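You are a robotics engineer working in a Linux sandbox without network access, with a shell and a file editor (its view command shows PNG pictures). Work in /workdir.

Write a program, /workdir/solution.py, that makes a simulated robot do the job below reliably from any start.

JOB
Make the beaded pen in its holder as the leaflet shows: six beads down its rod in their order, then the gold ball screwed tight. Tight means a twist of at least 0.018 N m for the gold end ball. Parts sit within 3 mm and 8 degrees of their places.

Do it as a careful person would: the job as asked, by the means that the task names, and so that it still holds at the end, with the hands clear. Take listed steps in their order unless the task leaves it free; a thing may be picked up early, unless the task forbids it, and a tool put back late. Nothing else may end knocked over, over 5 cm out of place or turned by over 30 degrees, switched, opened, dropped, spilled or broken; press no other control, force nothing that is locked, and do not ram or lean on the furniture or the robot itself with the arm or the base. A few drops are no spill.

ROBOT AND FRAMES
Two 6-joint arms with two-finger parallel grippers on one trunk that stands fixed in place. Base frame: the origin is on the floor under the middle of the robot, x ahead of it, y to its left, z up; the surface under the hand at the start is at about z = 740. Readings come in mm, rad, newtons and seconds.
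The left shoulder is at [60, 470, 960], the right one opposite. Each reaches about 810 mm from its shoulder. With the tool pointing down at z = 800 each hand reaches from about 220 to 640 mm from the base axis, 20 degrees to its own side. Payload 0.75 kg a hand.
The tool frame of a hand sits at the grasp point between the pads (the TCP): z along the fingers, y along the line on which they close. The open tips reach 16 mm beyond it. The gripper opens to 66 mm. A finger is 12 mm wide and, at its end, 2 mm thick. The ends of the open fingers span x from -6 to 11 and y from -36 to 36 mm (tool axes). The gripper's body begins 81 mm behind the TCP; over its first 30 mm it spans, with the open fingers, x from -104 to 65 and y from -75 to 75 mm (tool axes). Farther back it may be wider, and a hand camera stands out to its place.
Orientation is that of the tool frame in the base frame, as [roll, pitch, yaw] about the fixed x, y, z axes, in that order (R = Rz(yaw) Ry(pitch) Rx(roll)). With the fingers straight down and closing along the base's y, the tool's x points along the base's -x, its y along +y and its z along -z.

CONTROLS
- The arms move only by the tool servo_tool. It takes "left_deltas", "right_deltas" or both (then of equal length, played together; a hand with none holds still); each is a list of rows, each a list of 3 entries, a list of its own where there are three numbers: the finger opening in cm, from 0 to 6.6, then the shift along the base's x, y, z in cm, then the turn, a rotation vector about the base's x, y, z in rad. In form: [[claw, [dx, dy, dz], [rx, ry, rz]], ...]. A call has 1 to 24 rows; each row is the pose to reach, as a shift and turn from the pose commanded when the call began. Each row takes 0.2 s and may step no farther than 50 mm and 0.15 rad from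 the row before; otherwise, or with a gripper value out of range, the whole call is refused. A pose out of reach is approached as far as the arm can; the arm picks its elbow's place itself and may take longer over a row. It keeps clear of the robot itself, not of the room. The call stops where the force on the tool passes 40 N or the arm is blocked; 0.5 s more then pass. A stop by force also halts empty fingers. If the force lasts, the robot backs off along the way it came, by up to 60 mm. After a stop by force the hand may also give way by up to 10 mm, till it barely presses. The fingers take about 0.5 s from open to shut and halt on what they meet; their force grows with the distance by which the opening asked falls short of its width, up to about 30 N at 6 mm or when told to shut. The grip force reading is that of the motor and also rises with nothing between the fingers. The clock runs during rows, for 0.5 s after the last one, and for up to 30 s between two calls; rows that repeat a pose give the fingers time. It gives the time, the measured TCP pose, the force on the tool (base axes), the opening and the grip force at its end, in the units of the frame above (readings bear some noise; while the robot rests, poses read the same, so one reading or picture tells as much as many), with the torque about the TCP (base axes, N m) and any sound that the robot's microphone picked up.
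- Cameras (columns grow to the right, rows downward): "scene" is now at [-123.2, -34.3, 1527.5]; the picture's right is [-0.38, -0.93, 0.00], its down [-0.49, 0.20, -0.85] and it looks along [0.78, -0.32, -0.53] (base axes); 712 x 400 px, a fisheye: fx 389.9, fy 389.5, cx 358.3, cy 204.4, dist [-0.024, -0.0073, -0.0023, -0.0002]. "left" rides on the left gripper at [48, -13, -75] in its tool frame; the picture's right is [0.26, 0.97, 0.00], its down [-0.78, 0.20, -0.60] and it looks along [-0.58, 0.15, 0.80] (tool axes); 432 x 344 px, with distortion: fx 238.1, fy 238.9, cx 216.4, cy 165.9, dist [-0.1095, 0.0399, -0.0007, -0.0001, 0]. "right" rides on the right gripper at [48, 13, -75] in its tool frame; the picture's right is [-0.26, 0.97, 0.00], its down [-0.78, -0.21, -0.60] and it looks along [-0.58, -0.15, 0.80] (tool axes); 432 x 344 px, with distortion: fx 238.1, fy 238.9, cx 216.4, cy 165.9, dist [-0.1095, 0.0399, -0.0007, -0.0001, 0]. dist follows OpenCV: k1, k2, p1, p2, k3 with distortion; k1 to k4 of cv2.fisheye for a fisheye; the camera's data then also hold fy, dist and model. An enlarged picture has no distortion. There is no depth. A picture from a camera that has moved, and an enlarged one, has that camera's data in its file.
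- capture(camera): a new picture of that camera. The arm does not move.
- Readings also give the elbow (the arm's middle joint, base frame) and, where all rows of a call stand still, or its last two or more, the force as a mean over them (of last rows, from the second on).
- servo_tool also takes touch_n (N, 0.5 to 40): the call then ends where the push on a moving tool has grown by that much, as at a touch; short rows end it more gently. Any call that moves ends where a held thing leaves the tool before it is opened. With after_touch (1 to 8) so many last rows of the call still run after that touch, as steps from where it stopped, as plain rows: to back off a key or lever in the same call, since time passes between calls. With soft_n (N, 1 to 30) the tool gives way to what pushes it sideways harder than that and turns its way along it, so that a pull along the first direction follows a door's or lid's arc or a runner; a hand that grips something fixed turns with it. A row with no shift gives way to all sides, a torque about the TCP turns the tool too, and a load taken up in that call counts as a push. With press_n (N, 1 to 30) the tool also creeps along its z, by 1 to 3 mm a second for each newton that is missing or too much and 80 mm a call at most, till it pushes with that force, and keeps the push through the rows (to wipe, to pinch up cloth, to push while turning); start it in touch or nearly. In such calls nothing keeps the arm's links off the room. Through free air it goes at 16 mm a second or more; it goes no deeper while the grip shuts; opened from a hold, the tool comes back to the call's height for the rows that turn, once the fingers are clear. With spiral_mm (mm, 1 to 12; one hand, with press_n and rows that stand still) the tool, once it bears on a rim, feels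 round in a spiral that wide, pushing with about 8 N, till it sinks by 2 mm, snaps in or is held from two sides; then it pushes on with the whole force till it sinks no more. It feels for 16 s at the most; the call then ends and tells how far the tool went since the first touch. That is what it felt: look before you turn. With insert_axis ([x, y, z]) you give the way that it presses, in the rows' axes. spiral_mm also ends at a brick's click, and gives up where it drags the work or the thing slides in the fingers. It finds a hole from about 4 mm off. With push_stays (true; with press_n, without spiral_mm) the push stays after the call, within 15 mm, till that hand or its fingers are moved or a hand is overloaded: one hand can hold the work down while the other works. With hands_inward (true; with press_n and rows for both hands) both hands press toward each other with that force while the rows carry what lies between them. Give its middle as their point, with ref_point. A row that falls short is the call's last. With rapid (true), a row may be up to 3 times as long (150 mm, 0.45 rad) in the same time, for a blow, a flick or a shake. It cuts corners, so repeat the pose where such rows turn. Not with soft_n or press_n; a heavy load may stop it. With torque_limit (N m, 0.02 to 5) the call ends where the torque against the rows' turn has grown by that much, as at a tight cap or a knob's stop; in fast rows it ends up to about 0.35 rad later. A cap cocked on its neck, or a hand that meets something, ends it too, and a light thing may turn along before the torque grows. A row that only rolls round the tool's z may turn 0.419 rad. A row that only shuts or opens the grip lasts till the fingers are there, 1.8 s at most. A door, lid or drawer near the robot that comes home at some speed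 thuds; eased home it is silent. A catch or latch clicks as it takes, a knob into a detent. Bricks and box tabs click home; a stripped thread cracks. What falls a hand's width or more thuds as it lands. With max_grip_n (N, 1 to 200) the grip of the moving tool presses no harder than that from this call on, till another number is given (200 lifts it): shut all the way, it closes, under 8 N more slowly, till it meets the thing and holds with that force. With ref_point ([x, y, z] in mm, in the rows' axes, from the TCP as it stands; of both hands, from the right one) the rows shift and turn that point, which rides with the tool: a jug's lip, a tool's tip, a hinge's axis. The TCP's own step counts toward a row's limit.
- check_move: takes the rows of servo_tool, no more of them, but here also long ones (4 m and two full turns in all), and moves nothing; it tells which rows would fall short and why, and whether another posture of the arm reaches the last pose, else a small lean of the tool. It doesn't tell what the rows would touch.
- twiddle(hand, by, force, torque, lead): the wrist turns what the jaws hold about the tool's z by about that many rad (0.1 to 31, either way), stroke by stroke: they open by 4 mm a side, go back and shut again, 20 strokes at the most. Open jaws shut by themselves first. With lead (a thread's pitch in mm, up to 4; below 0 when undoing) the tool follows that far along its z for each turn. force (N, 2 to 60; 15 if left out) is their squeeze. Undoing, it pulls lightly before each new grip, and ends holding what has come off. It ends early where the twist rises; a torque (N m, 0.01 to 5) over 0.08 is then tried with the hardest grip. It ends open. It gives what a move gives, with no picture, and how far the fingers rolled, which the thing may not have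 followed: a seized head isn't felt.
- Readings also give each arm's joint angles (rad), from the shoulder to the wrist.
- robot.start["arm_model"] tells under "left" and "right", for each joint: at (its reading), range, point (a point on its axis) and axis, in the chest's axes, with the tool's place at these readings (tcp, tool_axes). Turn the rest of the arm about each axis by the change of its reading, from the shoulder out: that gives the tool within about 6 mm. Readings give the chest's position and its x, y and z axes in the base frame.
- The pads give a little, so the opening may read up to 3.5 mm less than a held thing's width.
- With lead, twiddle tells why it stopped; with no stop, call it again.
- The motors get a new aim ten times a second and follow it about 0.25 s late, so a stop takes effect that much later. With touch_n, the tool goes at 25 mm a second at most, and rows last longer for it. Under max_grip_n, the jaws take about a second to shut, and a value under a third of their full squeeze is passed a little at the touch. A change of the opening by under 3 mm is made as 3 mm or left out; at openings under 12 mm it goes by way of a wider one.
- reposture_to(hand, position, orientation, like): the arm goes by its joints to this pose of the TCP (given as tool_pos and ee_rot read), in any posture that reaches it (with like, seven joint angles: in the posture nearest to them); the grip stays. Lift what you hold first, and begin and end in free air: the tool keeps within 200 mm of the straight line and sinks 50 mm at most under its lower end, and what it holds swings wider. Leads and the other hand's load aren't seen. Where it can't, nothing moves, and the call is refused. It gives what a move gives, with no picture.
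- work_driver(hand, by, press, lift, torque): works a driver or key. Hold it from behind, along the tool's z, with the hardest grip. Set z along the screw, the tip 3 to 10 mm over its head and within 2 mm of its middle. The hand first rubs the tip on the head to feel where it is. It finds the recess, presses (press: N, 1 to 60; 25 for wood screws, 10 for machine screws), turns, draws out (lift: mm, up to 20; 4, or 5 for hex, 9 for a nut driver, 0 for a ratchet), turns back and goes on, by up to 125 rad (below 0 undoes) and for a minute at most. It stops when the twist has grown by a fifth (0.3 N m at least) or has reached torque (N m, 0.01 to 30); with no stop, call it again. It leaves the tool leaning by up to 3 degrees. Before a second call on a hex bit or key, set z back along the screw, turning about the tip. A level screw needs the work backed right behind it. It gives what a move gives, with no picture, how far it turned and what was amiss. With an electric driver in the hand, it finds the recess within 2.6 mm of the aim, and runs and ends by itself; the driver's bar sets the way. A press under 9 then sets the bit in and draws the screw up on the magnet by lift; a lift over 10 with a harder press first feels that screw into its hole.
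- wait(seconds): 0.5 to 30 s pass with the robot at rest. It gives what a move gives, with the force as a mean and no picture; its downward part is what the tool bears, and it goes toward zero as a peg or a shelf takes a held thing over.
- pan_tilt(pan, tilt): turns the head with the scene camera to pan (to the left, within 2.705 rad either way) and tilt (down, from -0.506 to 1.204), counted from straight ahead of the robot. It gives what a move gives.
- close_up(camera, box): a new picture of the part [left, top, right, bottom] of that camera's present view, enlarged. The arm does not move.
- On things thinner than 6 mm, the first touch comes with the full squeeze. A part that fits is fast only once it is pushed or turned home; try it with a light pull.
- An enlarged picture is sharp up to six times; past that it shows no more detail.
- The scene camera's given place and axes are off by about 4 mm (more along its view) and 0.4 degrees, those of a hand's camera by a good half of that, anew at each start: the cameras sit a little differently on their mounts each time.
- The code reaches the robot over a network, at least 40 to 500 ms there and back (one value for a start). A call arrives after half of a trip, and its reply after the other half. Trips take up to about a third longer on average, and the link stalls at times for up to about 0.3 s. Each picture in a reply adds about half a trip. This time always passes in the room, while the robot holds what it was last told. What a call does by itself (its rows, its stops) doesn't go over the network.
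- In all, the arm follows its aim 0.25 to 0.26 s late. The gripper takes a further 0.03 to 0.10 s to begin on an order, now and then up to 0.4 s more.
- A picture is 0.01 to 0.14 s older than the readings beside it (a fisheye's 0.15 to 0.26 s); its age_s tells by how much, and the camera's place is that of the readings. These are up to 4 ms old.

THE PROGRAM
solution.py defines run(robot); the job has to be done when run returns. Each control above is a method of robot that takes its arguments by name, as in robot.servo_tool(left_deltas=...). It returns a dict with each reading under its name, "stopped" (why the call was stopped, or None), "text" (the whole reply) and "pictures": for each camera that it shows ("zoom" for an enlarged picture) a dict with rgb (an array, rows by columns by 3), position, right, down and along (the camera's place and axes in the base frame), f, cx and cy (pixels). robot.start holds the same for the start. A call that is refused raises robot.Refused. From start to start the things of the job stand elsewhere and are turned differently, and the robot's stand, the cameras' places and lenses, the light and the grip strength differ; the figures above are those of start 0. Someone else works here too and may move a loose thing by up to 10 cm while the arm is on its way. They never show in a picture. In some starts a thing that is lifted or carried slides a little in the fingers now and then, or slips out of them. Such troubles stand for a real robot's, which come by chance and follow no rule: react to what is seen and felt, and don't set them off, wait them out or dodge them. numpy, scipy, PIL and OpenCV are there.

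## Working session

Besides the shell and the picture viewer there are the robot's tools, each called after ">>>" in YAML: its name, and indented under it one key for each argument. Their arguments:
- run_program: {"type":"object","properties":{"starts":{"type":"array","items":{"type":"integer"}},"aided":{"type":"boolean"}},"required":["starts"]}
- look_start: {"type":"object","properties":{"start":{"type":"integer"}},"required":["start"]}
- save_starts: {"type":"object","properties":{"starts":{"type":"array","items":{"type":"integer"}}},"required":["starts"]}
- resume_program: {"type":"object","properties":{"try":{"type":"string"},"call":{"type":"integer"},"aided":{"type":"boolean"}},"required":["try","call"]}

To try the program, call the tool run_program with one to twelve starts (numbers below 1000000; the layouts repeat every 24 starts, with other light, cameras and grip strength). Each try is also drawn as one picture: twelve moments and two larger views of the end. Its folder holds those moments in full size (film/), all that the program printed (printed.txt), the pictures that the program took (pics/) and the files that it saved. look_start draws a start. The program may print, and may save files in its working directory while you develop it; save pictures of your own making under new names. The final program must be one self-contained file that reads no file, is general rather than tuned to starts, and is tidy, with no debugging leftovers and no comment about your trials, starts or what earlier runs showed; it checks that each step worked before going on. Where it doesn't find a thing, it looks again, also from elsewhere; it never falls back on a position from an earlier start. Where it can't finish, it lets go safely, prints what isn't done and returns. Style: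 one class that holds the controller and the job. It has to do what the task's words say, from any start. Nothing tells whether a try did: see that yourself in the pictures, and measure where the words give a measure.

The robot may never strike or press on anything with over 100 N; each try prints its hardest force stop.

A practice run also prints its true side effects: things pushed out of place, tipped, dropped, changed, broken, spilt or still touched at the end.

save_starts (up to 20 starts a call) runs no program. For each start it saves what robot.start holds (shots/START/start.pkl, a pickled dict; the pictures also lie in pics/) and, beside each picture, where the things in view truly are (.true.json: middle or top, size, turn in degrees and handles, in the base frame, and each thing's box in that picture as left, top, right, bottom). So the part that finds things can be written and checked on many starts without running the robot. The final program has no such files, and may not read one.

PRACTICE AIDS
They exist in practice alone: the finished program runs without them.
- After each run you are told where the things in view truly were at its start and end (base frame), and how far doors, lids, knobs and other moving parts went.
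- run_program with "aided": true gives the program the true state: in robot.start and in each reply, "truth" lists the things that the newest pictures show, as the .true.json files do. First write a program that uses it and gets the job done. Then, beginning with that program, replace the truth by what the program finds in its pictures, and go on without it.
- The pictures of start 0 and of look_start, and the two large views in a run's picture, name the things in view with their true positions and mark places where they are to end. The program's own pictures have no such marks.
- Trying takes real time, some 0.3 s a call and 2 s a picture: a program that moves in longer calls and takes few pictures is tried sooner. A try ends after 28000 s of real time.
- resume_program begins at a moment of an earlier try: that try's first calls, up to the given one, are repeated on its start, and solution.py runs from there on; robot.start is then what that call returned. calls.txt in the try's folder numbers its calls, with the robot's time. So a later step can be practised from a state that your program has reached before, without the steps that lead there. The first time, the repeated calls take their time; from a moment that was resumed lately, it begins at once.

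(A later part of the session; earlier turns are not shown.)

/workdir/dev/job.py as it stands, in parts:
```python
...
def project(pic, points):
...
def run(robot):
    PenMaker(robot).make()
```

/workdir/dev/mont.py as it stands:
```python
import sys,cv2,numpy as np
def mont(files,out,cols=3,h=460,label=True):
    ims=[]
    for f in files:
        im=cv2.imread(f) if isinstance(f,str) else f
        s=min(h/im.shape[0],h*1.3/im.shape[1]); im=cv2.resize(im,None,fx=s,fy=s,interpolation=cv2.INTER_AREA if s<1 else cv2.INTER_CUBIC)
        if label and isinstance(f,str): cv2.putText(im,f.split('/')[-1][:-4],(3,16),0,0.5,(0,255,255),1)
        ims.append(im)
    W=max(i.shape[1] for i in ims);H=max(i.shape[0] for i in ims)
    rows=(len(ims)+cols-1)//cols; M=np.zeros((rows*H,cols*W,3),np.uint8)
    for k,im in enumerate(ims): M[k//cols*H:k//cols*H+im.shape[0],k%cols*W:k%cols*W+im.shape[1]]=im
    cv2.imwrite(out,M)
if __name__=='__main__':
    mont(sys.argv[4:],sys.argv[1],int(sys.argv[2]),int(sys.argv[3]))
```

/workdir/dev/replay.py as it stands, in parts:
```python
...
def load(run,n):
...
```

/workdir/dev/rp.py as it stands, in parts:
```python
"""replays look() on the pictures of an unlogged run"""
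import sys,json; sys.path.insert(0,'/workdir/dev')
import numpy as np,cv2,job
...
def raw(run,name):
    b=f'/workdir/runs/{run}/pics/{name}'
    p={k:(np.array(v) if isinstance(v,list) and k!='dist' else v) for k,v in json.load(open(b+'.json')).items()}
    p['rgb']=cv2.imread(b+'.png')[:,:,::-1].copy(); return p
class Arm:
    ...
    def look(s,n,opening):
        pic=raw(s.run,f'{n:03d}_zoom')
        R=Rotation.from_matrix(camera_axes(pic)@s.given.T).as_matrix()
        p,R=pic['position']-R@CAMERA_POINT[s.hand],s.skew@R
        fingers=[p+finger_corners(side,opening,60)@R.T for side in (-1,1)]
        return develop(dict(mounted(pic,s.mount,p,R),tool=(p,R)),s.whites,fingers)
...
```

>>> run_program:
  starts: [264,265,266,267,268,269,270,271,272,273,274,275]

```text
start 264: the program ran to its end; ended at 776 s after 582 calls; force stops 0; side effects: none; picture: runs/058_start264/film.png
truly, at the start (base frame, mm): white round bead middle [358.0, 69.0, 748.0], turned -112.0 degrees; teal faceted bead middle [498.0, 46.0, 747.0], turned 81.0 degrees; black flat bead middle [497.0, -178.0, 763.0], turned -100.0 degrees; pink ribbed bead middle [568.0, 269.0, 751.0], turned -20.0 degrees; yellow flat bead middle [447.0, -142.0, 763.0], turned -100.0 degrees; purple round bead middle [428.0, 247.0, 748.0], turned 2.0 degrees; gold end ball middle [548.0, 151.0, 760.0], turned -100.0 degrees; pink pen blank middle [475.0, -40.0, 829.0], turned -90.0 degrees; red round bead middle [429.0, -249.0, 766.0], turned -100.0 degrees; green ribbed bead middle [488.0, -232.0, 769.0], turned -100.0 degrees; bead board middle [465.0, -200.0, 752.0], turned -100.0 degrees; bead board middle [536.0, 163.0, 752.0], turned -110.0 degrees; blue faceted bead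 middle [572.0, 179.0, 765.0], turned -110.0 degrees
truly, at the end (base frame, mm): white round bead middle [474.0, -40.0, 825.0], turned -132.0 degrees; teal faceted bead middle [475.0, -40.0, 841.0], turned 32.0 degrees; pink ribbed bead middle [475.0, -40.0, 869.0], turned -42.0 degrees; yellow flat bead middle [475.0, -40.0, 885.0], turned -99.0 degrees; purple round bead middle [474.0, -40.0, 898.0], turned 163.0 degrees; gold end ball middle [475.0, -40.0, 915.0], turned -172.0 degrees; white supply box middle [550.0, 460.0, 767.0], turned -87.0 degrees; brown supply box middle [560.0, -540.0, 767.0], turned -94.0 degrees; bead board middle [465.0, -201.0, 752.0], turned -100.0 degrees; blue faceted bead middle [572.0, 179.0, 765.0], turned -110.0 degrees
Setback: the purple round bead isn't where it seemed to be
The pen is finished.

start 265: the program ran to its end; ended at 967 s after 683 calls; force stops 0; side effects: none; picture: runs/058_start265/film.png
truly, at the start (base frame, mm): white round bead middle [328.0, -77.0, 749.0], turned 128.0 degrees; teal faceted bead middle [575.0, 101.0, 747.0], turned -38.0 degrees; black flat bead middle [453.0, 11.0, 763.0], turned -79.0 degrees; pink ribbed bead middle [618.0, 179.0, 751.0], turned -121.0 degrees; yellow flat bead middle [393.0, 27.0, 763.0], turned -79.0 degrees; purple round bead middle [417.0, 261.0, 748.0], turned 157.0 degrees; gold end ball middle [456.0, 342.0, 748.0], turned 30.0 degrees; red round bead middle [413.0, -79.0, 766.0], turned -79.0 degrees; green ribbed bead middle [463.0, -42.0, 769.0], turned -79.0 degrees; bead board middle [430.0, -21.0, 752.0], turned -79.0 degrees; pink pen blank middle [525.0, 160.0, 829.0], turned -90.0 degrees; bead board middle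 [525.0, 345.0, 752.0], turned -90.0 degrees; blue faceted bead middle [553.0, 372.0, 765.0], turned -90.0 degrees; brown supply box middle [610.0, -340.0, 767.0], turned -94.0 degrees
truly, at the end (base frame, mm): teal faceted bead middle [525.0, 161.0, 841.0], turned -101.0 degrees; black flat bead middle [525.0, 161.0, 854.0], turned -71.0 degrees; pink ribbed bead middle [526.0, 161.0, 869.0], turned -105.0 degrees; yellow flat bead middle [526.0, 161.0, 885.0], turned -63.0 degrees; purple round bead middle [526.0, 161.0, 898.0], turned -17.0 degrees; gold end ball middle [526.0, 161.0, 915.0], turned -72.0 degrees; blue faceted bead middle [553.0, 372.0, 765.0], turned -90.0 degrees; bead board middle [525.0, 345.0, 752.0], turned -90.0 degrees; brown supply box middle [610.0, -340.0, 767.0], turned -94.0 degrees; pink pen blank middle [525.0, 160.0, 829.0], turned -91.0 degrees
Setback: the left arm stopped short: stopped in row 4 (left hand): the held thing left the tool; the commanded pose is now the measured one
The pen is finished.

start 266: the program ran to its end; ended at 927 s after 793 calls; force stops 0; side effects: none; picture: runs/058_start266/film.png
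truly, at the start (base frame, mm): white round bead middle [574.0, 86.0, 748.0], turned -33.0 degrees; teal faceted bead middle [415.0, 234.0, 747.0], turned 158.0 degrees; black flat bead middle [533.0, -155.0, 763.0], turned -64.0 degrees; pink ribbed bead middle [651.0, 104.0, 751.0], turned 24.0 degrees; yellow flat bead middle [470.0, -155.0, 763.0], turned -64.0 degrees; purple round bead middle [478.0, 60.0, 748.0], turned -136.0 degrees; gold end ball middle [412.0, 198.0, 748.0], turned -9.0 degrees; pink pen blank middle [525.0, 10.0, 829.0], turned -90.0 degrees; red round bead middle [519.0, -252.0, 766.0], turned -64.0 degrees; bead board middle [520.0, -191.0, 752.0], turned -64.0 degrees; green ribbed bead middle [557.0, -203.0, 769.0], turned -64.0 degrees; bead board middle [525.0, 195.0, 752.0], turned -90.0 degrees; blue faceted bead middle [553.0, 222.0, 765.0], turned -90.0 degrees
truly, at the end (base frame, mm): white round bead middle [525.0, 10.0, 825.0], turned 4.0 degrees; teal faceted bead middle [525.0, 10.0, 841.0], turned 17.0 degrees; black flat bead middle [525.0, 10.0, 854.0], turned 17.0 degrees; pink ribbed bead middle [525.0, 10.0, 869.0], turned 3.0 degrees; yellow flat bead middle [525.0, 10.0, 885.0], turned 33.0 degrees; purple round bead middle [525.0, 10.0, 898.0], turned 107.0 degrees; gold end ball middle [525.0, 10.0, 915.0], turned 148.0 degrees; brown supply box middle [610.0, -490.0, 767.0], turned -94.0 degrees; white supply box middle [600.0, 510.0, 767.0], turned -87.0 degrees; blue faceted bead middle [553.0, 222.0, 765.0], turned -90.0 degrees; bead board middle [520.0, -191.0, 752.0], turned -64.0 degrees; bead board middle [525.0, 195.0, 752.0], turned -90.0 degrees
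Setback: the purple round bead isn't where it seemed to be
The pen is finished.

start 267: the program ran to its end; ended at 1001 s after 756 calls; force stops 0; side effects: none; picture: runs/058_start267/film.png
truly, at the start (base frame, mm): white round bead middle [423.0, 52.0, 749.0], turned -47.0 degrees; teal faceted bead middle [463.0, 375.0, 747.0], turned 102.0 degrees; black flat bead middle [549.0, -145.0, 763.0], turned -102.0 degrees; pink ribbed bead middle [617.0, 127.0, 751.0], turned 36.0 degrees; yellow flat bead middle [500.0, -107.0, 763.0], turned -102.0 degrees; purple round bead middle [400.0, -33.0, 748.0], turned 105.0 degrees; gold end ball middle [601.0, 272.0, 748.0], turned 33.0 degrees; blue faceted bead middle [553.0, 272.0, 765.0], turned -90.0 degrees; red round bead middle [477.0, -213.0, 766.0], turned -102.0 degrees; bead board middle [525.0, 245.0, 752.0], turned -90.0 degrees; bead board middle [516.0, -166.0, 752.0], turned -102.0 degrees; green ribbed bead middle [538.0, -198.0, 769.0], turned -102.0 degrees; pink pen blank middle [525.0, 60.0, 829.0], turned -90.0 degrees; white supply box middle [600.0, 560.0, 767.0], turned -87.0 degrees
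truly, at the end (base frame, mm): white round bead middle [525.0, 60.0, 825.0], turned -124.0 degrees; teal faceted bead middle [525.0, 60.0, 841.0], turned -34.0 degrees; black flat bead middle [525.0, 60.0, 854.0], turned -23.0 degrees; pink ribbed bead middle [525.0, 61.0, 869.0], turned 29.0 degrees; yellow flat bead middle [525.0, 61.0, 885.0], turned -24.0 degrees; purple round bead middle [525.0, 61.0, 898.0], turned 115.0 degrees; gold end ball middle [525.0, 61.0, 915.0], turned -62.0 degrees; blue faceted bead middle [553.0, 272.0, 765.0], turned -90.0 degrees; brown supply box middle [610.0, -440.0, 767.0], turned -94.0 degrees; white supply box middle [600.0, 560.0, 767.0], turned -87.0 degrees; bead board middle [525.0, 245.0, 752.0], turned -90.0 degrees
Setback: the left arm stopped short: stopped in row 4 (left hand): the held thing left the tool; the commanded pose is now the measured one
Setback: the left arm stopped short: stopped in row 1 (left hand): the held thing left the tool; the commanded pose is now the measured one
Setback: the left arm stopped short: stopped in row 4 (left hand): the held thing left the tool; the commanded pose is now the measured one
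The pen is finished.

start 268: the program ran to its end; ended at 799 s after 627 calls; force stops 0; side effects: none; picture: runs/058_start268/film.png
truly, at the start (base frame, mm): white round bead middle [382.0, -209.0, 748.0], turned -68.0 degrees; teal faceted bead middle [496.0, 245.0, 747.0], turned -168.0 degrees; black flat bead middle [561.0, -220.0, 763.0], turned -66.0 degrees; yellow flat bead middle [499.0, -218.0, 763.0], turned -66.0 degrees; purple round bead middle [538.0, 18.0, 748.0], turned -65.0 degrees; pink pen blank middle [475.0, -40.0, 829.0], turned -90.0 degrees; bead board middle [539.0, 129.0, 752.0], turned -121.0 degrees; blue faceted bead middle [577.0, 138.0, 765.0], turned -121.0 degrees; red round bead middle [543.0, -316.0, 766.0], turned -66.0 degrees; bead board middle [546.0, -256.0, 752.0], turned -66.0 degrees; green ribbed bead middle [583.0, -269.0, 769.0], turned -66.0 degrees
truly, at the end (base frame, mm): teal faceted bead middle [475.0, -40.0, 841.0], turned 47.0 degrees; black flat bead middle [475.0, -40.0, 854.0], turned -15.0 degrees; pink ribbed bead middle [474.0, -40.0, 869.0], turned -34.0 degrees; yellow flat bead middle [474.0, -40.0, 885.0], turned -50.0 degrees; purple round bead middle [474.0, -40.0, 898.0], turned -40.0 degrees; gold end ball middle [475.0, -40.0, 915.0], turned 169.0 degrees; white supply box middle [550.0, 460.0, 767.0], turned -87.0 degrees; brown supply box middle [560.0, -540.0, 767.0], turned -94.0 degrees; green ribbed bead middle [582.0, -270.0, 769.0], turned -66.0 degrees; bead board middle [545.0, -258.0, 752.0], turned -66.0 degrees
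Setback: the last bead doesn't show on the rod
The pen is finished.

start 269: the program ran to its end; ended at 776 s after 628 calls; force stops 0; side effects: none; picture: runs/058_start269/film.png
truly, at the start (base frame, mm): white round bead middle [580.0, 55.0, 748.0], turned -48.0 degrees; teal faceted bead middle [376.0, 23.0, 747.0], turned -11.0 degrees; black flat bead middle [427.0, -119.0, 763.0], turned -61.0 degrees; pink ribbed bead middle [352.0, 130.0, 751.0], turned -67.0 degrees; yellow flat bead middle [365.0, -123.0, 763.0], turned -61.0 degrees; purple round bead middle [399.0, 157.0, 748.0], turned 141.0 degrees; gold end ball middle [554.0, 229.0, 748.0], turned 86.0 degrees; pink pen blank middle [475.0, 60.0, 829.0], turned -90.0 degrees; bead board middle [456.0, 221.0, 752.0], turned -83.0 degrees; blue faceted bead middle [481.0, 251.0, 765.0], turned -83.0 degrees; green ribbed bead middle [454.0, -166.0, 769.0], turned -61.0 degrees; red round bead middle [419.0, -218.0, 766.0], turned -61.0 degrees; bead board middle [416.0, -157.0, 752.0], turned -61.0 degrees
truly, at the end (base frame, mm): white round bead middle [476.0, 60.0, 825.0], turned 7.0 degrees; teal faceted bead middle [475.0, 60.0, 841.0], turned -8.0 degrees; black flat bead middle [475.0, 60.0, 854.0], turned -47.0 degrees; pink ribbed bead middle [475.0, 60.0, 869.0], turned 155.0 degrees; yellow flat bead middle [475.0, 60.0, 885.0], turned -47.0 degrees; purple round bead middle [475.0, 60.0, 898.0], turned 84.0 degrees; gold end ball middle [475.0, 60.0, 915.0], turned 23.0 degrees; brown supply box middle [560.0, -440.0, 767.0], turned -94.0 degrees; blue faceted bead middle [481.0, 251.0, 765.0], turned -83.0 degrees; white supply box middle [550.0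, 560.0, 767.0], turned -87.0 degrees; bead board middle [456.0, 221.0, 752.0], turned -83.0 degrees
The pen is finished.

start 270: the program ran to its end; ended at 916 s after 646 calls; force stops 0; side effects: none; picture: runs/058_start270/film.png
truly, at the start (base frame, mm): white round bead middle [578.0, -120.0, 748.0], turned 9.0 degrees; teal faceted bead middle [533.0, 12.0, 747.0], turned -83.0 degrees; black flat bead middle [507.0, -175.0, 763.0], turned -87.0 degrees; pink ribbed bead middle [369.0, -3.0, 751.0], turned 70.0 degrees; yellow flat bead middle [449.0, -151.0, 763.0], turned -87.0 degrees; purple round bead middle [392.0, -119.0, 748.0], turned -156.0 degrees; gold end ball middle [370.0, 134.0, 748.0], turned -102.0 degrees; pink pen blank middle [475.0, -40.0, 829.0], turned -90.0 degrees; bead board middle [475.0, 145.0, 752.0], turned -90.0 degrees; blue faceted bead middle [503.0, 172.0, 765.0], turned -90.0 degrees; red round bead middle [455.0, -259.0, 766.0], turned -87.0 degrees; bead board middle [480.0, -203.0, 752.0], turned -87.0 degrees; green ribbed bead middle [509.0, -229.0, 769.0], turned -87.0 degrees
truly, at the end (base frame, mm): teal faceted bead middle [474.0, -40.0, 841.0], turned -88.0 degrees; pink ribbed bead middle [474.0, -40.0, 869.0], turned 67.0 degrees; yellow flat bead middle [474.0, -40.0, 885.0], turned 155.0 degrees; purple round bead middle [474.0, -40.0, 898.0], turned -172.0 degrees; gold end ball middle [474.0, -40.0, 915.0], turned -168.0 degrees; white supply box middle [550.0, 460.0, 767.0], turned -87.0 degrees; brown supply box middle [560.0, -540.0, 767.0], turned -94.0 degrees; blue faceted bead middle [503.0, 172.0, 765.0], turned -90.0 degrees; bead board middle [480.0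, -204.0, 752.0], turned -87.0 degrees
The pen is finished.

start 271: the program ran to its end; ended at 759 s after 653 calls; force stops 0; side effects: none; picture: runs/058_start271/film.png
truly, at the start (base frame, mm): white round bead middle [559.0, -213.0, 748.0], turned -66.0 degrees; teal faceted bead middle [567.0, 53.0, 747.0], turned -125.0 degrees; black flat bead middle [426.0, -262.0, 763.0], turned -64.0 degrees; pink ribbed bead middle [599.0, -107.0, 751.0], turned -178.0 degrees; yellow flat bead middle [364.0, -262.0, 763.0], turned -64.0 degrees; purple round bead middle [380.0, 165.0, 748.0], turned 60.0 degrees; gold end ball middle [455.0, 162.0, 748.0], turned -90.0 degrees; red round bead middle [412.0, -359.0, 766.0], turned -64.0 degrees; green ribbed bead middle [450.0, -310.0, 769.0], turned -64.0 degrees; bead board middle [413.0, -298.0, 752.0], turned -64.0 degrees; bead board middle [475.0, 45.0, 752.0], turned -90.0 degrees; blue faceted bead middle [503.0, 72.0, 765.0], turned -90.0 degrees
truly, at the end (base frame, mm): teal faceted bead middle [475.0, -140.0, 841.0], turned -25.0 degrees; black flat bead middle [475.0, -140.0, 854.0], turned -156.0 degrees; pink ribbed bead middle [475.0, -140.0, 869.0], turned 151.0 degrees; yellow flat bead middle [475.0, -140.0, 885.0], turned 129.0 degrees; purple round bead middle [475.0, -140.0, 898.0], turned 39.0 degrees; gold end ball middle [475.0, -140.0, 915.0], turned 90.0 degrees; green ribbed bead middle [450.0, -310.0, 769.0], turned -63.0 degrees; white supply box middle [550.0, 360.0, 767.0], turned -87.0 degrees; bead board middle [412.0, -298.0, 752.0], turned -64.0 degrees; brown supply box middle [560.0, -640.0, 767.0], turned -94.0 degrees
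Setback: the pink ribbed bead isn't where it seemed to be
The pen is finished.

start 272: the program ran to its end; ended at 817 s after 651 calls; force stops 0; side effects: none; picture: runs/058_start272/film.png
truly, at the start (base frame, mm): white round bead middle [385.0, 72.0, 748.0], turned 173.0 degrees; teal faceted bead middle [435.0, 216.0, 747.0], turned -169.0 degrees; black flat bead middle [525.0, -99.0, 763.0], turned -68.0 degrees; pink ribbed bead middle [528.0, 132.0, 751.0], turned -123.0 degrees; yellow flat bead middle [463.0, -95.0, 763.0], turned -68.0 degrees; purple round bead middle [408.0, -13.0, 748.0], turned -71.0 degrees; gold end ball middle [396.0, 129.0, 748.0], turned 121.0 degrees; pink pen blank middle [475.0, 60.0, 829.0], turned -90.0 degrees; red round bead middle [504.0, -195.0, 766.0], turned -68.0 degrees; bead board middle [510.0, -134.0, 752.0], turned -68.0 degrees; green ribbed bead middle [546.0, -149.0, 769.0], turned -68.0 degrees; bead board middle [492.0, 254.0, 752.0], turned -77.0 degrees; blue faceted bead middle [513.0, 287.0, 765.0], turned -77.0 degrees
truly, at the end (base frame, mm): white round bead middle [475.0, 59.0, 825.0], turned -20.0 degrees; teal faceted bead middle [476.0, 60.0, 841.0], turned 123.0 degrees; black flat bead middle [475.0, 60.0, 854.0], turned 16.0 degrees; pink ribbed bead middle [476.0, 60.0, 869.0], turned -130.0 degrees; yellow flat bead middle [475.0, 59.0, 885.0], turned -67.0 degrees; purple round bead middle [475.0, 59.0, 898.0], turned -75.0 degrees; gold end ball middle [475.0, 59.0, 915.0], turned -36.0 degrees; brown supply box middle [560.0, -440.0, 767.0], turned -94.0 degrees; blue faceted bead middle [513.0, 287.0, 765.0], turned -77.0 degrees; white supply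 box middle [550.0, 560.0, 767.0], turned -87.0 degrees; bead board middle [492.0, 254.0, 752.0], turned -77.0 degrees
Setback: the white round bead isn't where it seemed to be
The pen is finished.

start 273: the program ran to its end; ended at 848 s after 765 calls; force stops 0; side effects: none; picture: runs/058_start273/film.png
truly, at the start (base frame, mm): white round bead middle [401.0, -14.0, 748.0], turned -176.0 degrees; teal faceted bead middle [515.0, 142.0, 747.0], turned -144.0 degrees; black flat bead middle [546.0, -73.0, 763.0], turned -60.0 degrees; pink ribbed bead middle [592.0, 148.0, 751.0], turned 51.0 degrees; yellow flat bead middle [484.0, -78.0, 763.0], turned -60.0 degrees; purple round bead middle [438.0, 140.0, 748.0], turned -179.0 degrees; gold end ball middle [492.0, 350.0, 748.0], turned -139.0 degrees; blue faceted bead middle [553.0, 272.0, 765.0], turned -90.0 degrees; bead board middle [525.0, 245.0, 752.0], turned -90.0 degrees; pink pen blank middle [525.0, 60.0, 829.0], turned -90.0 degrees; red round bead middle [537.0, -171.0, 766.0], turned -60.0 degrees; bead board middle [535.0, -111.0, 752.0], turned -60.0 degrees; green ribbed bead middle [573.0, -120.0, 769.0], turned -60.0 degrees
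truly, at the end (base frame, mm): white round bead middle [526.0, 60.0, 825.0], turned -175.0 degrees; teal faceted bead middle [526.0, 60.0, 841.0], turned -107.0 degrees; black flat bead middle [525.0, 60.0, 854.0], turned -22.0 degrees; pink ribbed bead middle [525.0, 60.0, 869.0], turned 102.0 degrees; yellow flat bead middle [525.0, 60.0, 885.0], turned -50.0 degrees; purple round bead middle [525.0, 60.0, 898.0], turned -68.0 degrees; gold end ball middle [525.0, 60.0, 915.0], turned -91.0 degrees; brown supply box middle [610.0, -440.0, 767.0], turned -94.0 degrees; blue faceted bead middle [553.0, 272.0, 765.0], turned -90.0 degrees; white supply box middle [600.0, 560.0, 767.0], turned -87.0 degrees; bead board middle [525.0, 245.0, 752.0], turned -90.0 degrees
The pen is finished.

start 274: the program ran to its end; ended at 850 s after 683 calls; force stops 0; side effects: none; picture: runs/058_start274/film.png
truly, at the start (base frame, mm): white round bead middle [480.0, -80.0, 748.0], turned -98.0 degrees; teal faceted bead middle [565.0, 61.0, 747.0], turned 21.0 degrees; black flat bead middle [452.0, -170.0, 763.0], turned -95.0 degrees; pink ribbed bead middle [450.0, 320.0, 751.0], turned 12.0 degrees; yellow flat bead middle [399.0, -139.0, 763.0], turned -95.0 degrees; purple round bead middle [475.0, 77.0, 748.0], turned -52.0 degrees; red round bead middle [390.0, -247.0, 766.0], turned -95.0 degrees; green ribbed bead middle [448.0, -224.0, 769.0], turned -95.0 degrees; bead board middle [422.0, -195.0, 752.0], turned -95.0 degrees; pink pen blank middle [475.0, 10.0, 829.0], turned -90.0 degrees; bead board middle [475.0, 195.0, 752.0], turned -90.0 degrees; blue faceted bead middle [503.0, 222.0, 765.0], turned -90.0 degrees
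truly, at the end (base frame, mm): teal faceted bead middle [475.0, 10.0, 841.0], turned 16.0 degrees; black flat bead middle [475.0, 10.0, 854.0], turned 22.0 degrees; pink ribbed bead middle [475.0, 10.0, 869.0], turned 157.0 degrees; yellow flat bead middle [475.0, 10.0, 885.0], turned 35.0 degrees; purple round bead middle [475.0, 10.0, 898.0], turned -4.0 degrees; gold end ball middle [475.0, 10.0, 915.0], turned -88.0 degrees; white supply box middle [550.0, 510.0, 767.0], turned -87.0 degrees; brown supply box middle [560.0, -490.0, 767.0], turned -94.0 degrees; blue faceted bead middle [503.0, 222.0, 765.0], turned -90.0 degrees; green ribbed bead middle [447.0, -225.0, 769.0], turned -94.0 degrees; red round bead middle [389.0, -248.0, 766.0], turned -94.0 degrees; bead board middle [475.0, 195.0, 752.0], turned -90.0 degrees
The pen is finished.

start 275: the program ran to its end; ended at 855 s after 685 calls; force stops 0; side effects: none; picture: runs/058_start275/film.png
truly, at the start (base frame, mm): white round bead middle [485.0, -57.0, 748.0], turned -85.0 degrees; teal faceted bead middle [428.0, -32.0, 747.0], turned -82.0 degrees; black flat bead middle [411.0, -182.0, 763.0], turned -127.0 degrees; pink ribbed bead middle [576.0, 169.0, 751.0], turned 28.0 degrees; yellow flat bead middle [383.0, -127.0, 763.0], turned -127.0 degrees; purple round bead middle [379.0, 32.0, 748.0], turned 69.0 degrees; gold end ball middle [466.0, 85.0, 748.0], turned -54.0 degrees; green ribbed bead middle [379.0, -226.0, 769.0], turned -127.0 degrees; red round bead middle [318.0, -213.0, 766.0], turned -127.0 degrees; bead board middle [373.0, -187.0, 752.0], turned -127.0 degrees; pink pen blank middle [475.0, 10.0, 829.0], turned -90.0 degrees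; bead board middle [475.0, 195.0, 752.0], turned -90.0 degrees; blue faceted bead middle [503.0, 222.0, 765.0], turned -90.0 degrees; brown supply box middle [560.0, -490.0, 767.0], turned -94.0 degrees
truly, at the end (base frame, mm): teal faceted bead middle [475.0, 10.0, 841.0], turned -108.0 degrees; black flat bead middle [475.0, 10.0, 854.0], turned 39.0 degrees; pink ribbed bead middle [475.0, 10.0, 869.0], turned 13.0 degrees; yellow flat bead middle [475.0, 10.0, 885.0], turned -118.0 degrees; purple round bead middle [475.0, 10.0, 898.0], turned -72.0 degrees; gold end ball middle [475.0, 10.0, 915.0], turned 39.0 degrees; white supply box middle [550.0, 510.0, 767.0], turned -87.0 degrees; brown supply box middle [560.0, -490.0, 767.0], turned -94.0 degrees; blue faceted bead middle [503.0, 222.0, 765.0], turned -90.0 degrees; green ribbed bead middle [378.0, -225.0, 769.0], turned -127.0 degrees; bead board middle [475.0, 195.0, 752.0], turned -90.0 degrees
Setback: the part is no longer where it was seen
Setback: the part is no longer where it was seen
The pen is finished.
```

```bash
cd /workdir; cat > dev/story.py <<'E'
"""the scene camera's views of the stack in an unlogged run, in order"""
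import sys,glob,json; sys.path.insert(0,'/workdir/dev')
from rp import *
def story(run,xy,last=None):
    ims=[]; c=np.array([*xy,868.])
    for f in sorted(glob.glob(f'/workdir/runs/{run}/pics/*_zoom.json')):
        n=f.split('/')[-1][:-5]; j=json.load(open(f))
        if j['position'][2]<1400 or j['f']<1500: continue
        p=raw(run,n); u=project(p,c); s=p['f']/np.linalg.norm(c-p['position'])
        im=cv2.getRectSubPix(p['rgb'][:,:,::-1].copy(),(int(50*s),int(115*s)),tuple(map(float,u)))
        im=cv2.resize(im,(110,253),interpolation=cv2.INTER_AREA); cv2.putText(im,run[-3:]+':'+n[:3],(3,14),0,0.45,(0,255,255),1); ims.append(im)
    return ims
E
cat > /tmp/e.py <<'E'
import sys; sys.path.insert(0,'/workdir/dev')
from story import *
from mont import mont
ims=[]
for r,xy in (('058_start265',(525,160)),('058_start267',(525,60)),('058_start268',(475,-40))):
    s=story(r,xy); print(r,len(s)); ims+=s+[np.zeros_like(s[0])]*(12-len(s))
mont(ims,'/tmp/m7.png',12,253)
E
python3 /tmp/e.py
```

```text
058_start265 8
058_start267 9
058_start268 8
```

View /tmp/m7.png

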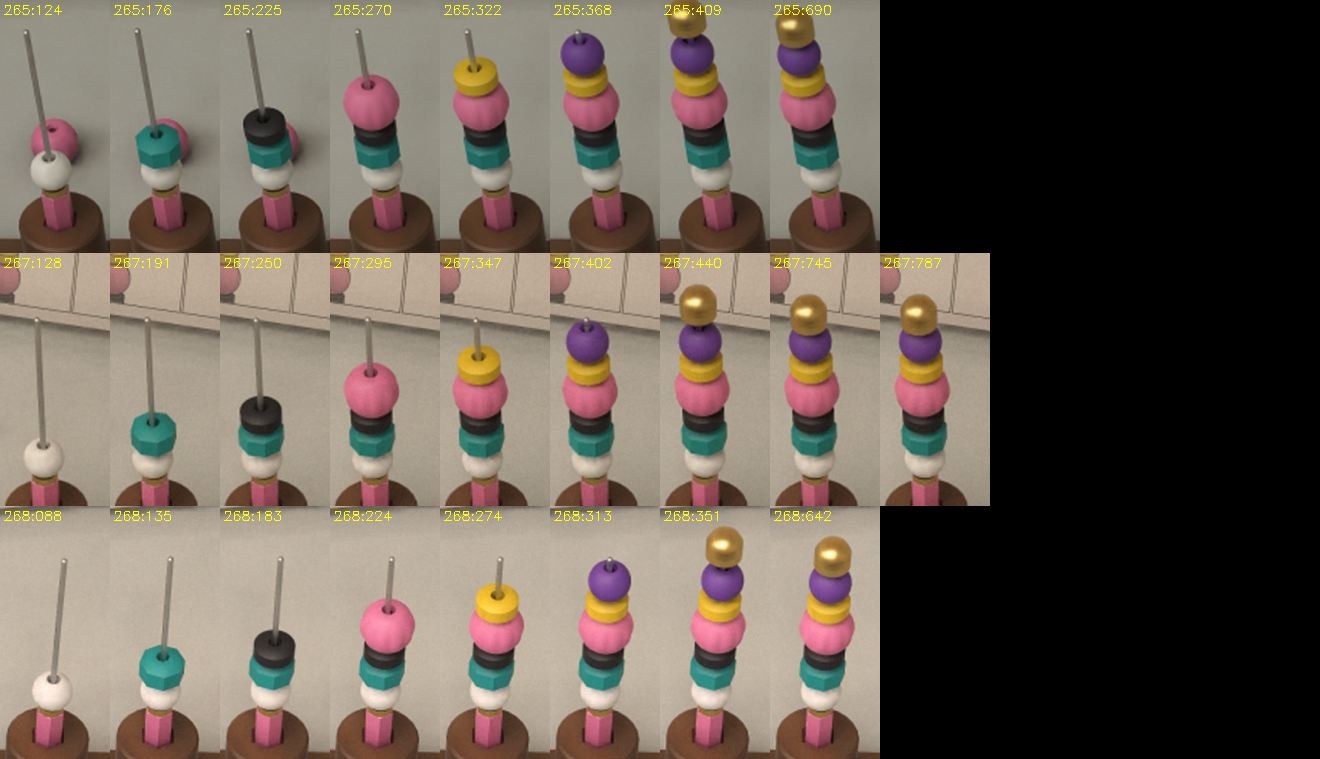

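>>> run_program:
  starts: [276,277,278,279,280,281,282,283,284,285,286,287]

```text
start 276: the program ran to its end; ended at 705 s after 634 calls; force stops 0; side effects: none; picture: runs/059_start276/film.png
truly, at the start (base frame, mm): teal faceted bead middle [407.0, 269.0, 747.0], turned -144.0 degrees; black flat bead middle [475.0, -222.0, 763.0], turned -112.0 degrees; pink ribbed bead middle [490.0, 28.0, 751.0], turned 138.0 degrees; yellow flat bead middle [434.0, -176.0, 763.0], turned -112.0 degrees; purple round bead middle [297.0, 32.0, 760.0], turned -121.0 degrees; gold end ball middle [407.0, -82.0, 748.0], turned 76.0 degrees; blue faceted bead middle [395.0, 107.0, 765.0], turned -105.0 degrees; bead board middle [361.0, 88.0, 752.0], turned -105.0 degrees; pink pen blank middle [475.0, -40.0, 829.0], turned -90.0 degrees; red round bead middle [393.0, -276.0, 766.0], turned -112.0 degrees; green ribbed bead middle [455.0, -272.0, 769.0], turned -112.0 degrees; bead board middle [439.0, -237.0, 752.0], turned -112.0 degrees; brown supply box middle [560.0, -540.0, 767.0], turned -94.0 degrees
truly, at the end (base frame, mm): teal faceted bead middle [475.0, -40.0, 841.0], turned 13.0 degrees; black flat bead middle [475.0, -40.0, 854.0], turned 23.0 degrees; pink ribbed bead middle [475.0, -40.0, 869.0], turned 163.0 degrees; yellow flat bead middle [475.0, -40.0, 885.0], turned 109.0 degrees; purple round bead middle [475.0, -39.0, 898.0], turned -151.0 degrees; gold end ball middle [475.0, -40.0, 915.0], turned 124.0 degrees; white supply box middle [550.0, 460.0, 767.0], turned -87.0 degrees; brown supply box middle [560.0, -540.0, 767.0], turned -94.0 degrees; bead board middle [437.0, -238.0, 752.0], turned -112.0 degrees
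The pen is finished.

start 277: the program ran to its end; ended at 719 s after 639 calls; force stops 0; side effects: none; picture: runs/059_start277/film.png
truly, at the start (base frame, mm): white round bead middle [457.0, -306.0, 760.0], turned -10.0 degrees; teal faceted bead middle [429.0, -65.0, 747.0], turned -138.0 degrees; black flat bead middle [504.0, -215.0, 763.0], turned -118.0 degrees; pink ribbed bead middle [418.0, 294.0, 751.0], turned 171.0 degrees; yellow flat bead middle [467.0, -165.0, 763.0], turned -118.0 degrees; purple round bead middle [596.0, 76.0, 748.0], turned -74.0 degrees; gold end ball middle [358.0, 135.0, 748.0], turned 71.0 degrees; pink pen blank middle [475.0, -40.0, 829.0], turned -90.0 degrees; bead board middle [475.0, 145.0, 752.0], turned -90.0 degrees; blue faceted bead middle [503.0, 172.0, 765.0], turned -90.0 degrees; red round bead middle [416.0, -261.0, 766.0], turned -118.0 degrees; green ribbed bead middle [479.0, -263.0, 769.0], turned -118.0 degrees; bead board middle [466.0, -226.0, 752.0], turned -118.0 degrees; leaflet middle [725.0, -67.0, 873.0], turned -91.0 degrees
truly, at the end (base frame, mm): teal faceted bead middle [475.0, -40.0, 841.0], turned -78.0 degrees; black flat bead middle [475.0, -40.0, 854.0], turned -113.0 degrees; pink ribbed bead middle [475.0, -40.0, 869.0], turned -29.0 degrees; yellow flat bead middle [475.0, -40.0, 885.0], turned 144.0 degrees; purple round bead middle [475.0, -40.0, 898.0], turned -101.0 degrees; gold end ball middle [475.0, -40.0, 915.0], turned 15.0 degrees; white supply box middle [550.0, 460.0, 767.0], turned -87.0 degrees; brown supply box middle [560.0, -540.0, 767.0], turned -94.0 degrees; bead board middle [467.0, -228.0, 752.0], turned -119.0 degrees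; blue faceted bead middle [503.0, 172.0, 765.0], turned -90.0 degrees
Setback: the last bead doesn't show on the rod
The pen is finished.

start 278: the program ran to its end; ended at 883 s after 685 calls; force stops 0; side effects: none; picture: runs/059_start278/film.png
truly, at the start (base frame, mm): white round bead middle [410.0, 124.0, 748.0], turned 125.0 degrees; teal faceted bead middle [538.0, 146.0, 752.0], turned 180.0 degrees; black flat bead middle [569.0, -79.0, 763.0], turned -57.0 degrees; pink ribbed bead middle [405.0, 175.0, 751.0], turned 64.0 degrees; yellow flat bead middle [507.0, -86.0, 763.0], turned -57.0 degrees; purple round bead middle [451.0, 49.0, 748.0], turned -35.0 degrees; gold end ball middle [573.0, 146.0, 748.0], turned -121.0 degrees; pink pen blank middle [525.0, 110.0, 829.0], turned -90.0 degrees; bead board middle [525.0, 295.0, 752.0], turned -90.0 degrees; blue faceted bead middle [553.0, 322.0, 765.0], turned -90.0 degrees; red round bead middle [566.0, -177.0, 766.0], turned -57.0 degrees; bead board middle [560.0, -116.0, 752.0], turned -57.0 degrees; green ribbed bead middle [598.0, -124.0, 769.0], turned -57.0 degrees
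truly, at the end (base frame, mm): white round bead middle [525.0, 109.0, 825.0], turned 14.0 degrees; teal faceted bead middle [525.0, 110.0, 841.0], turned -92.0 degrees; black flat bead middle [525.0, 110.0, 854.0], turned -137.0 degrees; pink ribbed bead middle [525.0, 109.0, 869.0], turned -81.0 degrees; yellow flat bead middle [525.0, 109.0, 885.0], turned -64.0 degrees; purple round bead middle [525.0, 109.0, 898.0], turned -44.0 degrees; gold end ball middle [525.0, 110.0, 915.0], turned -166.0 degrees; brown supply box middle [610.0, -390.0, 767.0], turned -94.0 degrees; blue faceted bead middle [553.0, 322.0, 765.0], turned -90.0 degrees; bead board middle [525.0, 295.0, 752.0], turned -90.0 degrees; white supply box middle [600.0, 610.0, 767.0], turned -87.0 degrees
Setback: the gold end ball isn't where it seemed to be
The pen is finished.

start 279: the program ran to its end; ended at 991 s after 663 calls; force stops 0; side effects: none; picture: runs/059_start279/film.png
truly, at the start (base frame, mm): white round bead middle [577.0, -146.0, 748.0], turned 84.0 degrees; teal faceted bead middle [497.0, 371.0, 747.0], turned -122.0 degrees; black flat bead middle [543.0, -145.0, 763.0], turned -97.0 degrees; yellow flat bead middle [491.0, -112.0, 763.0], turned -97.0 degrees; gold end ball middle [406.0, -17.0, 748.0], turned 141.0 degrees; red round bead middle [478.0, -219.0, 766.0], turned -97.0 degrees; white supply box middle [550.0, 560.0, 767.0], turned -87.0 degrees; green ribbed bead middle [537.0, -199.0, 769.0], turned -97.0 degrees; bead board middle [512.0, -169.0, 752.0], turned -97.0 degrees; pink pen blank middle [475.0, 60.0, 829.0], turned -90.0 degrees
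truly, at the end (base frame, mm): teal faceted bead middle [475.0, 60.0, 841.0], turned 39.0 degrees; black flat bead middle [475.0, 60.0, 854.0], turned -6.0 degrees; pink ribbed bead middle [475.0, 60.0, 869.0], turned -154.0 degrees; yellow flat bead middle [475.0, 60.0, 885.0], turned -21.0 degrees; purple round bead middle [475.0, 60.0, 898.0], turned 116.0 degrees; gold end ball middle [475.0, 60.0, 915.0], turned 101.0 degrees; brown supply box middle [560.0, -440.0, 767.0], turned -94.0 degrees; white supply box middle [550.0, 560.0, 767.0], turned -87.0 degrees; bead board middle [475.0, 245.0, 752.0], turned -90.0 degrees
Setback: the white round bead isn't where it seemed to be
The pen is finished.

start 280: the program ran to its end; ended at 776 s after 705 calls; force stops 0; side effects: none; picture: runs/059_start280/film.png
truly, at the start (base frame, mm): white round bead middle [545.0, 170.0, 748.0], turned 117.0 degrees; teal faceted bead middle [541.0, 236.0, 747.0], turned 178.0 degrees; black flat bead middle [422.0, -17.0, 763.0], turned -118.0 degrees; pink ribbed bead middle [448.0, 485.0, 751.0], turned -117.0 degrees; yellow flat bead middle [386.0, 33.0, 763.0], turned -118.0 degrees; purple round bead middle [605.0, 441.0, 749.0], turned -104.0 degrees; gold end ball middle [442.0, 102.0, 748.0], turned 89.0 degrees; red round bead middle [335.0, -62.0, 766.0], turned -118.0 degrees; green ribbed bead middle [397.0, -65.0, 769.0], turned -118.0 degrees; pink pen blank middle [475.0, 160.0, 829.0], turned -90.0 degrees; bead board middle [385.0, -28.0, 752.0], turned -118.0 degrees; blue faceted bead middle [557.0, 361.0, 765.0], turned -110.0 degrees; bead board middle [521.0, 345.0, 752.0], turned -110.0 degrees
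truly, at the end (base frame, mm): white round bead middle [475.0, 160.0, 825.0], turned 164.0 degrees; teal faceted bead middle [475.0, 160.0, 841.0], turned -143.0 degrees; black flat bead middle [475.0, 161.0, 854.0], turned -104.0 degrees; pink ribbed bead middle [475.0, 161.0, 869.0], turned 47.0 degrees; yellow flat bead middle [475.0, 161.0, 885.0], turned -97.0 degrees; purple round bead middle [475.0, 161.0, 898.0], turned -30.0 degrees; gold end ball middle [475.0, 161.0, 915.0], turned -47.0 degrees; brown supply box middle [560.0, -340.0, 767.0], turned -94.0 degrees; blue faceted bead middle [557.0, 361.0, 765.0], turned -110.0 degrees; bead board middle [521.0, 345.0, 752.0], turned -110.0 degrees; pink pen blank middle [475.0, 160.0, 829.0], turned -90.0 degrees
The pen is finished.

start 281: the program ran to its end; ended at 835 s after 664 calls; force stops 0; side effects: none; picture: runs/059_start281/film.png
truly, at the start (base frame, mm): white round bead middle [590.0, -112.0, 748.0], turned 110.0 degrees; teal faceted bead middle [381.0, -47.0, 747.0], turned -34.0 degrees; pink ribbed bead middle [599.0, 81.0, 751.0], turned 49.0 degrees; yellow flat bead middle [438.0, -39.0, 763.0], turned -90.0 degrees; purple round bead middle [487.0, 217.0, 748.0], turned 156.0 degrees; gold end ball middle [551.0, 126.0, 748.0], turned 9.0 degrees; pink pen blank middle [475.0, 60.0, 829.0], turned -90.0 degrees; red round bead middle [439.0, -147.0, 766.0], turned -90.0 degrees; green ribbed bead middle [495.0, -119.0, 769.0], turned -90.0 degrees; bead board middle [467.0, -92.0, 752.0], turned -90.0 degrees; bead board middle [549.0, 259.0, 752.0], turned -84.0 degrees; blue faceted bead middle [574.0, 289.0, 765.0], turned -84.0 degrees
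truly, at the end (base frame, mm): teal faceted bead middle [475.0, 59.0, 841.0], turned -26.0 degrees; black flat bead middle [475.0, 60.0, 854.0], turned -19.0 degrees; pink ribbed bead middle [475.0, 60.0, 869.0], turned 66.0 degrees; yellow flat bead middle [475.0, 60.0, 885.0], turned -100.0 degrees; purple round bead middle [475.0, 60.0, 898.0], turned 104.0 degrees; gold end ball middle [474.0, 60.0, 915.0], turned -61.0 degrees; brown supply box middle [560.0, -440.0, 767.0], turned -94.0 degrees; blue faceted bead middle [574.0, 289.0, 765.0], turned -84.0 degrees; white supply box middle [550.0, 560.0, 767.0], turned -87.0 degrees; bead board middle [549.0, 259.0, 752.0], turned -84.0 degrees
Setback: the left arm stopped short: stopped in row 4 (left hand): the held thing left the tool; the commanded pose is now the measured one
The pen is finished.

start 282: the program ran to its end; ended at 949 s after 642 calls; force stops 0; side effects: none; picture: runs/059_start282/film.png
truly, at the start (base frame, mm): white round bead middle [555.0, -116.0, 748.0], turned 170.0 degrees; teal faceted bead middle [601.0, 1.0, 747.0], turned 83.0 degrees; black flat bead middle [478.0, -194.0, 763.0], turned -87.0 degrees; pink ribbed bead middle [381.0, 173.0, 751.0], turned -123.0 degrees; yellow flat bead middle [420.0, -170.0, 763.0], turned -87.0 degrees; purple round bead middle [534.0, 274.0, 760.0], turned 149.0 degrees; gold end ball middle [567.0, 200.0, 748.0], turned 10.0 degrees; pink pen blank middle [475.0, 10.0, 829.0], turned -90.0 degrees; red round bead middle [426.0, -278.0, 766.0], turned -87.0 degrees; green ribbed bead middle [480.0, -248.0, 769.0], turned -87.0 degrees; bead board middle [479.0, 206.0, 752.0], turned -98.0 degrees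; bead board middle [451.0, -223.0, 752.0], turned -87.0 degrees; blue faceted bead middle [510.0, 229.0, 765.0], turned -98.0 degrees; brown supply box middle [560.0, -490.0, 767.0], turned -94.0 degrees
truly, at the end (base frame, mm): teal faceted bead middle [475.0, 10.0, 841.0], turned 70.0 degrees; black flat bead middle [475.0, 10.0, 854.0], turned 14.0 degrees; pink ribbed bead middle [475.0, 10.0, 869.0], turned 65.0 degrees; yellow flat bead middle [475.0, 10.0, 885.0], turned 174.0 degrees; purple round bead middle [475.0, 10.0, 898.0], turned 14.0 degrees; gold end ball middle [475.0, 10.0, 915.0], turned -61.0 degrees; brown supply box middle [560.0, -490.0, 767.0], turned -94.0 degrees; white supply box middle [550.0, 510.0, 767.0], turned -87.0 degrees; blue faceted bead middle [510.0, 229.0, 765.0], turned -98.0 degrees; bead board middle [451.0, -223.0, 752.0], turned -87.0 degrees; bead board middle [479.0, 206.0, 752.0], turned -98.0 degrees
Setback: the white round bead isn't where it seemed to be
The pen is finished.

start 283: the program ran to its end; ended at 807 s after 666 calls; force stops 0; side effects: none; picture: runs/059_start283/film.png
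truly, at the start (base frame, mm): white round bead middle [408.0, -31.0, 748.0], turned -99.0 degrees; teal faceted bead middle [426.0, 26.0, 747.0], turned 132.0 degrees; black flat bead middle [395.0, -184.0, 763.0], turned -67.0 degrees; pink ribbed bead middle [375.0, 176.0, 751.0], turned -136.0 degrees; purple round bead middle [602.0, -159.0, 748.0], turned 8.0 degrees; gold end ball middle [486.0, 291.0, 748.0], turned 154.0 degrees; blue faceted bead middle [503.0, 172.0, 765.0], turned -90.0 degrees; bead board middle [475.0, 145.0, 752.0], turned -90.0 degrees; green ribbed bead middle [416.0, -234.0, 769.0], turned -67.0 degrees; red round bead middle [375.0, -281.0, 766.0], turned -67.0 degrees; bead board middle [380.0, -220.0, 752.0], turned -67.0 degrees; pink pen blank middle [475.0, -40.0, 829.0], turned -90.0 degrees; white supply box middle [550.0, 460.0, 767.0], turned -87.0 degrees; brown supply box middle [560.0, -540.0, 767.0], turned -94.0 degrees; leaflet middle [753.0, 1.0, 873.0], turned -83.0 degrees
truly, at the end (base frame, mm): white round bead middle [475.0, -40.0, 825.0], turned -118.0 degrees; teal faceted bead middle [475.0, -40.0, 841.0], turned 164.0 degrees; pink ribbed bead middle [475.0, -40.0, 869.0], turned 47.0 degrees; yellow flat bead middle [475.0, -40.0, 885.0], turned 107.0 degrees; purple round bead middle [475.0, -40.0, 898.0], turned 4.0 degrees; gold end ball middle [475.0, -40.0, 915.0], turned -53.0 degrees; white supply box middle [550.0, 460.0, 767.0], turned -87.0 degrees; brown supply box middle [560.0, -540.0, 767.0], turned -94.0 degrees; green ribbed bead middle [416.0, -233.0, 769.0], turned -66.0 degrees; blue faceted bead middle [503.0, 172.0, 765.0], turned -90.0 degrees; bead board middle [379.0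, -219.0, 752.0], turned -66.0 degrees
The pen is finished.

start 284: the program ran to its end; ended at 872 s after 647 calls; force stops 0; side effects: none; picture: runs/059_start284/film.png
truly, at the start (base frame, mm): white round bead middle [358.0, 33.0, 748.0], turned -145.0 degrees; teal faceted bead middle [569.0, 26.0, 747.0], turned 49.0 degrees; black flat bead middle [493.0, -178.0, 763.0], turned -81.0 degrees; pink ribbed bead middle [365.0, -42.0, 751.0], turned 146.0 degrees; yellow flat bead middle [434.0, -160.0, 763.0], turned -81.0 degrees; purple round bead middle [597.0, 134.0, 748.0], turned 23.0 degrees; gold end ball middle [423.0, 157.0, 760.0], turned 16.0 degrees; red round bead middle [451.0, -267.0, 766.0], turned -81.0 degrees; green ribbed bead middle [502.0, -232.0, 769.0], turned -81.0 degrees; bead board middle [470.0, -209.0, 752.0], turned -81.0 degrees; pink pen blank middle [475.0, -40.0, 829.0], turned -90.0 degrees; blue faceted bead middle [473.0, 150.0, 765.0], turned -87.0 degrees; bead board middle [446.0, 122.0, 752.0], turned -87.0 degrees
truly, at the end (base frame, mm): white round bead middle [475.0, -40.0, 825.0], turned -155.0 degrees; teal faceted bead middle [475.0, -40.0, 841.0], turned -4.0 degrees; pink ribbed bead middle [475.0, -40.0, 869.0], turned 136.0 degrees; yellow flat bead middle [475.0, -40.0, 885.0], turned 153.0 degrees; purple round bead middle [475.0, -40.0, 898.0], turned 3.0 degrees; gold end ball middle [475.0, -40.0, 915.0], turned -154.0 degrees; white supply box middle [550.0, 460.0, 767.0], turned -87.0 degrees; brown supply box middle [560.0, -540.0, 767.0], turned -94.0 degrees; bead board middle [469.0, -209.0, 752.0], turned -81.0 degrees; blue faceted bead middle [473.0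, 150.0, 765.0], turned -87.0 degrees
Setback: the teal faceted bead isn't where it seemed to be
The pen is finished.

start 285: the program ran to its end; ended at 732 s after 637 calls; force stops 0; side effects: none; picture: runs/059_start285/film.png
truly, at the start (base frame, mm): teal faceted bead middle [486.0, 116.0, 750.0], turned 78.0 degrees; black flat bead middle [538.0, -134.0, 763.0], turned -99.0 degrees; pink ribbed bead middle [607.0, 201.0, 751.0], turned -109.0 degrees; purple round bead middle [369.0, 209.0, 748.0], turned 168.0 degrees; gold end ball middle [362.0, 7.0, 748.0], turned 145.0 degrees; pink pen blank middle [475.0, 60.0, 829.0], turned -90.0 degrees; red round bead middle [470.0, -205.0, 766.0], turned -99.0 degrees; green ribbed bead middle [530.0, -187.0, 769.0], turned -99.0 degrees; bead board middle [506.0, -156.0, 752.0], turned -99.0 degrees; bead board middle [463.0, 251.0, 752.0], turned -82.0 degrees; brown supply box middle [560.0, -440.0, 767.0], turned -94.0 degrees
truly, at the end (base frame, mm): teal faceted bead middle [475.0, 60.0, 841.0], turned -72.0 degrees; black flat bead middle [475.0, 60.0, 854.0], turned -21.0 degrees; pink ribbed bead middle [475.0, 60.0, 869.0], turned -133.0 degrees; yellow flat bead middle [475.0, 60.0, 885.0], turned -20.0 degrees; purple round bead middle [475.0, 60.0, 898.0], turned -35.0 degrees; gold end ball middle [475.0, 60.0, 915.0], turned 102.0 degrees; brown supply box middle [560.0, -440.0, 767.0], turned -94.0 degrees; white supply box middle [550.0, 560.0, 767.0], turned -87.0 degrees; red round bead middle [469.0, -206.0, 766.0], turned -99.0 degrees; bead board middle [463.0, 251.0, 752.0], turned -82.0 degrees
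The pen is finished.

start 286: the program ran to its end; ended at 853 s after 701 calls; force stops 0; side effects: none; picture: runs/059_start286/film.png
truly, at the start (base frame, mm): white round bead middle [584.0, -184.0, 749.0], turned 129.0 degrees; teal faceted bead middle [400.0, 269.0, 747.0], turned 73.0 degrees; black flat bead middle [478.0, -219.0, 763.0], turned -104.0 degrees; pink ribbed bead middle [495.0, 113.0, 770.0], turned 137.0 degrees; yellow flat bead middle [431.0, -179.0, 763.0], turned -104.0 degrees; red round bead middle [404.0, -284.0, 766.0], turned -104.0 degrees; bead board middle [512.0, 166.0, 752.0], turned -79.0 degrees; green ribbed bead middle [465.0, -271.0, 769.0], turned -104.0 degrees; blue faceted bead middle [534.0, 198.0, 765.0], turned -79.0 degrees; bead board middle [444.0, -238.0, 752.0], turned -104.0 degrees; brown supply box middle [560.0, -540.0, 767.0], turned -94.0 degrees
truly, at the end (base frame, mm): teal faceted bead middle [475.0, -40.0, 841.0], turned -161.0 degrees; black flat bead middle [475.0, -40.0, 854.0], turned 160.0 degrees; pink ribbed bead middle [475.0, -40.0, 869.0], turned 20.0 degrees; yellow flat bead middle [475.0, -40.0, 885.0], turned 120.0 degrees; purple round bead middle [475.0, -40.0, 898.0], turned 20.0 degrees; gold end ball middle [475.0, -40.0, 915.0], turned 165.0 degrees; white supply box middle [550.0, 460.0, 767.0], turned -87.0 degrees; green ribbed bead middle [465.0, -269.0, 769.0], turned -105.0 degrees; brown supply box middle [560.0, -540.0, 767.0], turned -94.0 degrees; bead board middle [445.0, -236.0, 752.0], turned -104.0 degrees; blue faceted bead middle [538.0, 195.0, 765.0], turned -77.0 degrees
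Setback: the part was jammed on a peg
The pen is finished.

start 287: the program ran to its end; ended at 756 s after 653 calls; force stops 0; side effects: none; picture: runs/059_start287/film.png
truly, at the start (base frame, mm): white round bead middle [418.0, 14.0, 748.0], turned 87.0 degrees; teal faceted bead middle [367.0, -221.0, 747.0], turned 151.0 degrees; black flat bead middle [583.0, -176.0, 763.0], turned -70.0 degrees; pink ribbed bead middle [581.0, 47.0, 751.0], turned 78.0 degrees; yellow flat bead middle [521.0, -170.0, 763.0], turned -70.0 degrees; purple round bead middle [565.0, -42.0, 748.0], turned 119.0 degrees; gold end ball middle [413.0, 278.0, 748.0], turned -102.0 degrees; blue faceted bead middle [475.0, 191.0, 765.0], turned -61.0 degrees; pink pen blank middle [475.0, -40.0, 829.0], turned -90.0 degrees; bead board middle [464.0, 154.0, 752.0], turned -61.0 degrees
truly, at the end (base frame, mm): white round bead middle [475.0, -40.0, 825.0], turned 91.0 degrees; pink ribbed bead middle [475.0, -40.0, 869.0], turned 65.0 degrees; yellow flat bead middle [475.0, -40.0, 885.0], turned -63.0 degrees; purple round bead middle [475.0, -40.0, 898.0], turned 92.0 degrees; gold end ball middle [475.0, -40.0, 915.0], turned 175.0 degrees; white supply box middle [550.0, 460.0, 767.0], turned -87.0 degrees; brown supply box middle [560.0, -540.0, 767.0], turned -94.0 degrees; blue faceted bead middle [475.0, 191.0, 765.0], turned -61.0 degrees; green ribbed bead middle [603.0, -229.0, 769.0], turned -70.0 degrees
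The pen is finished.
```

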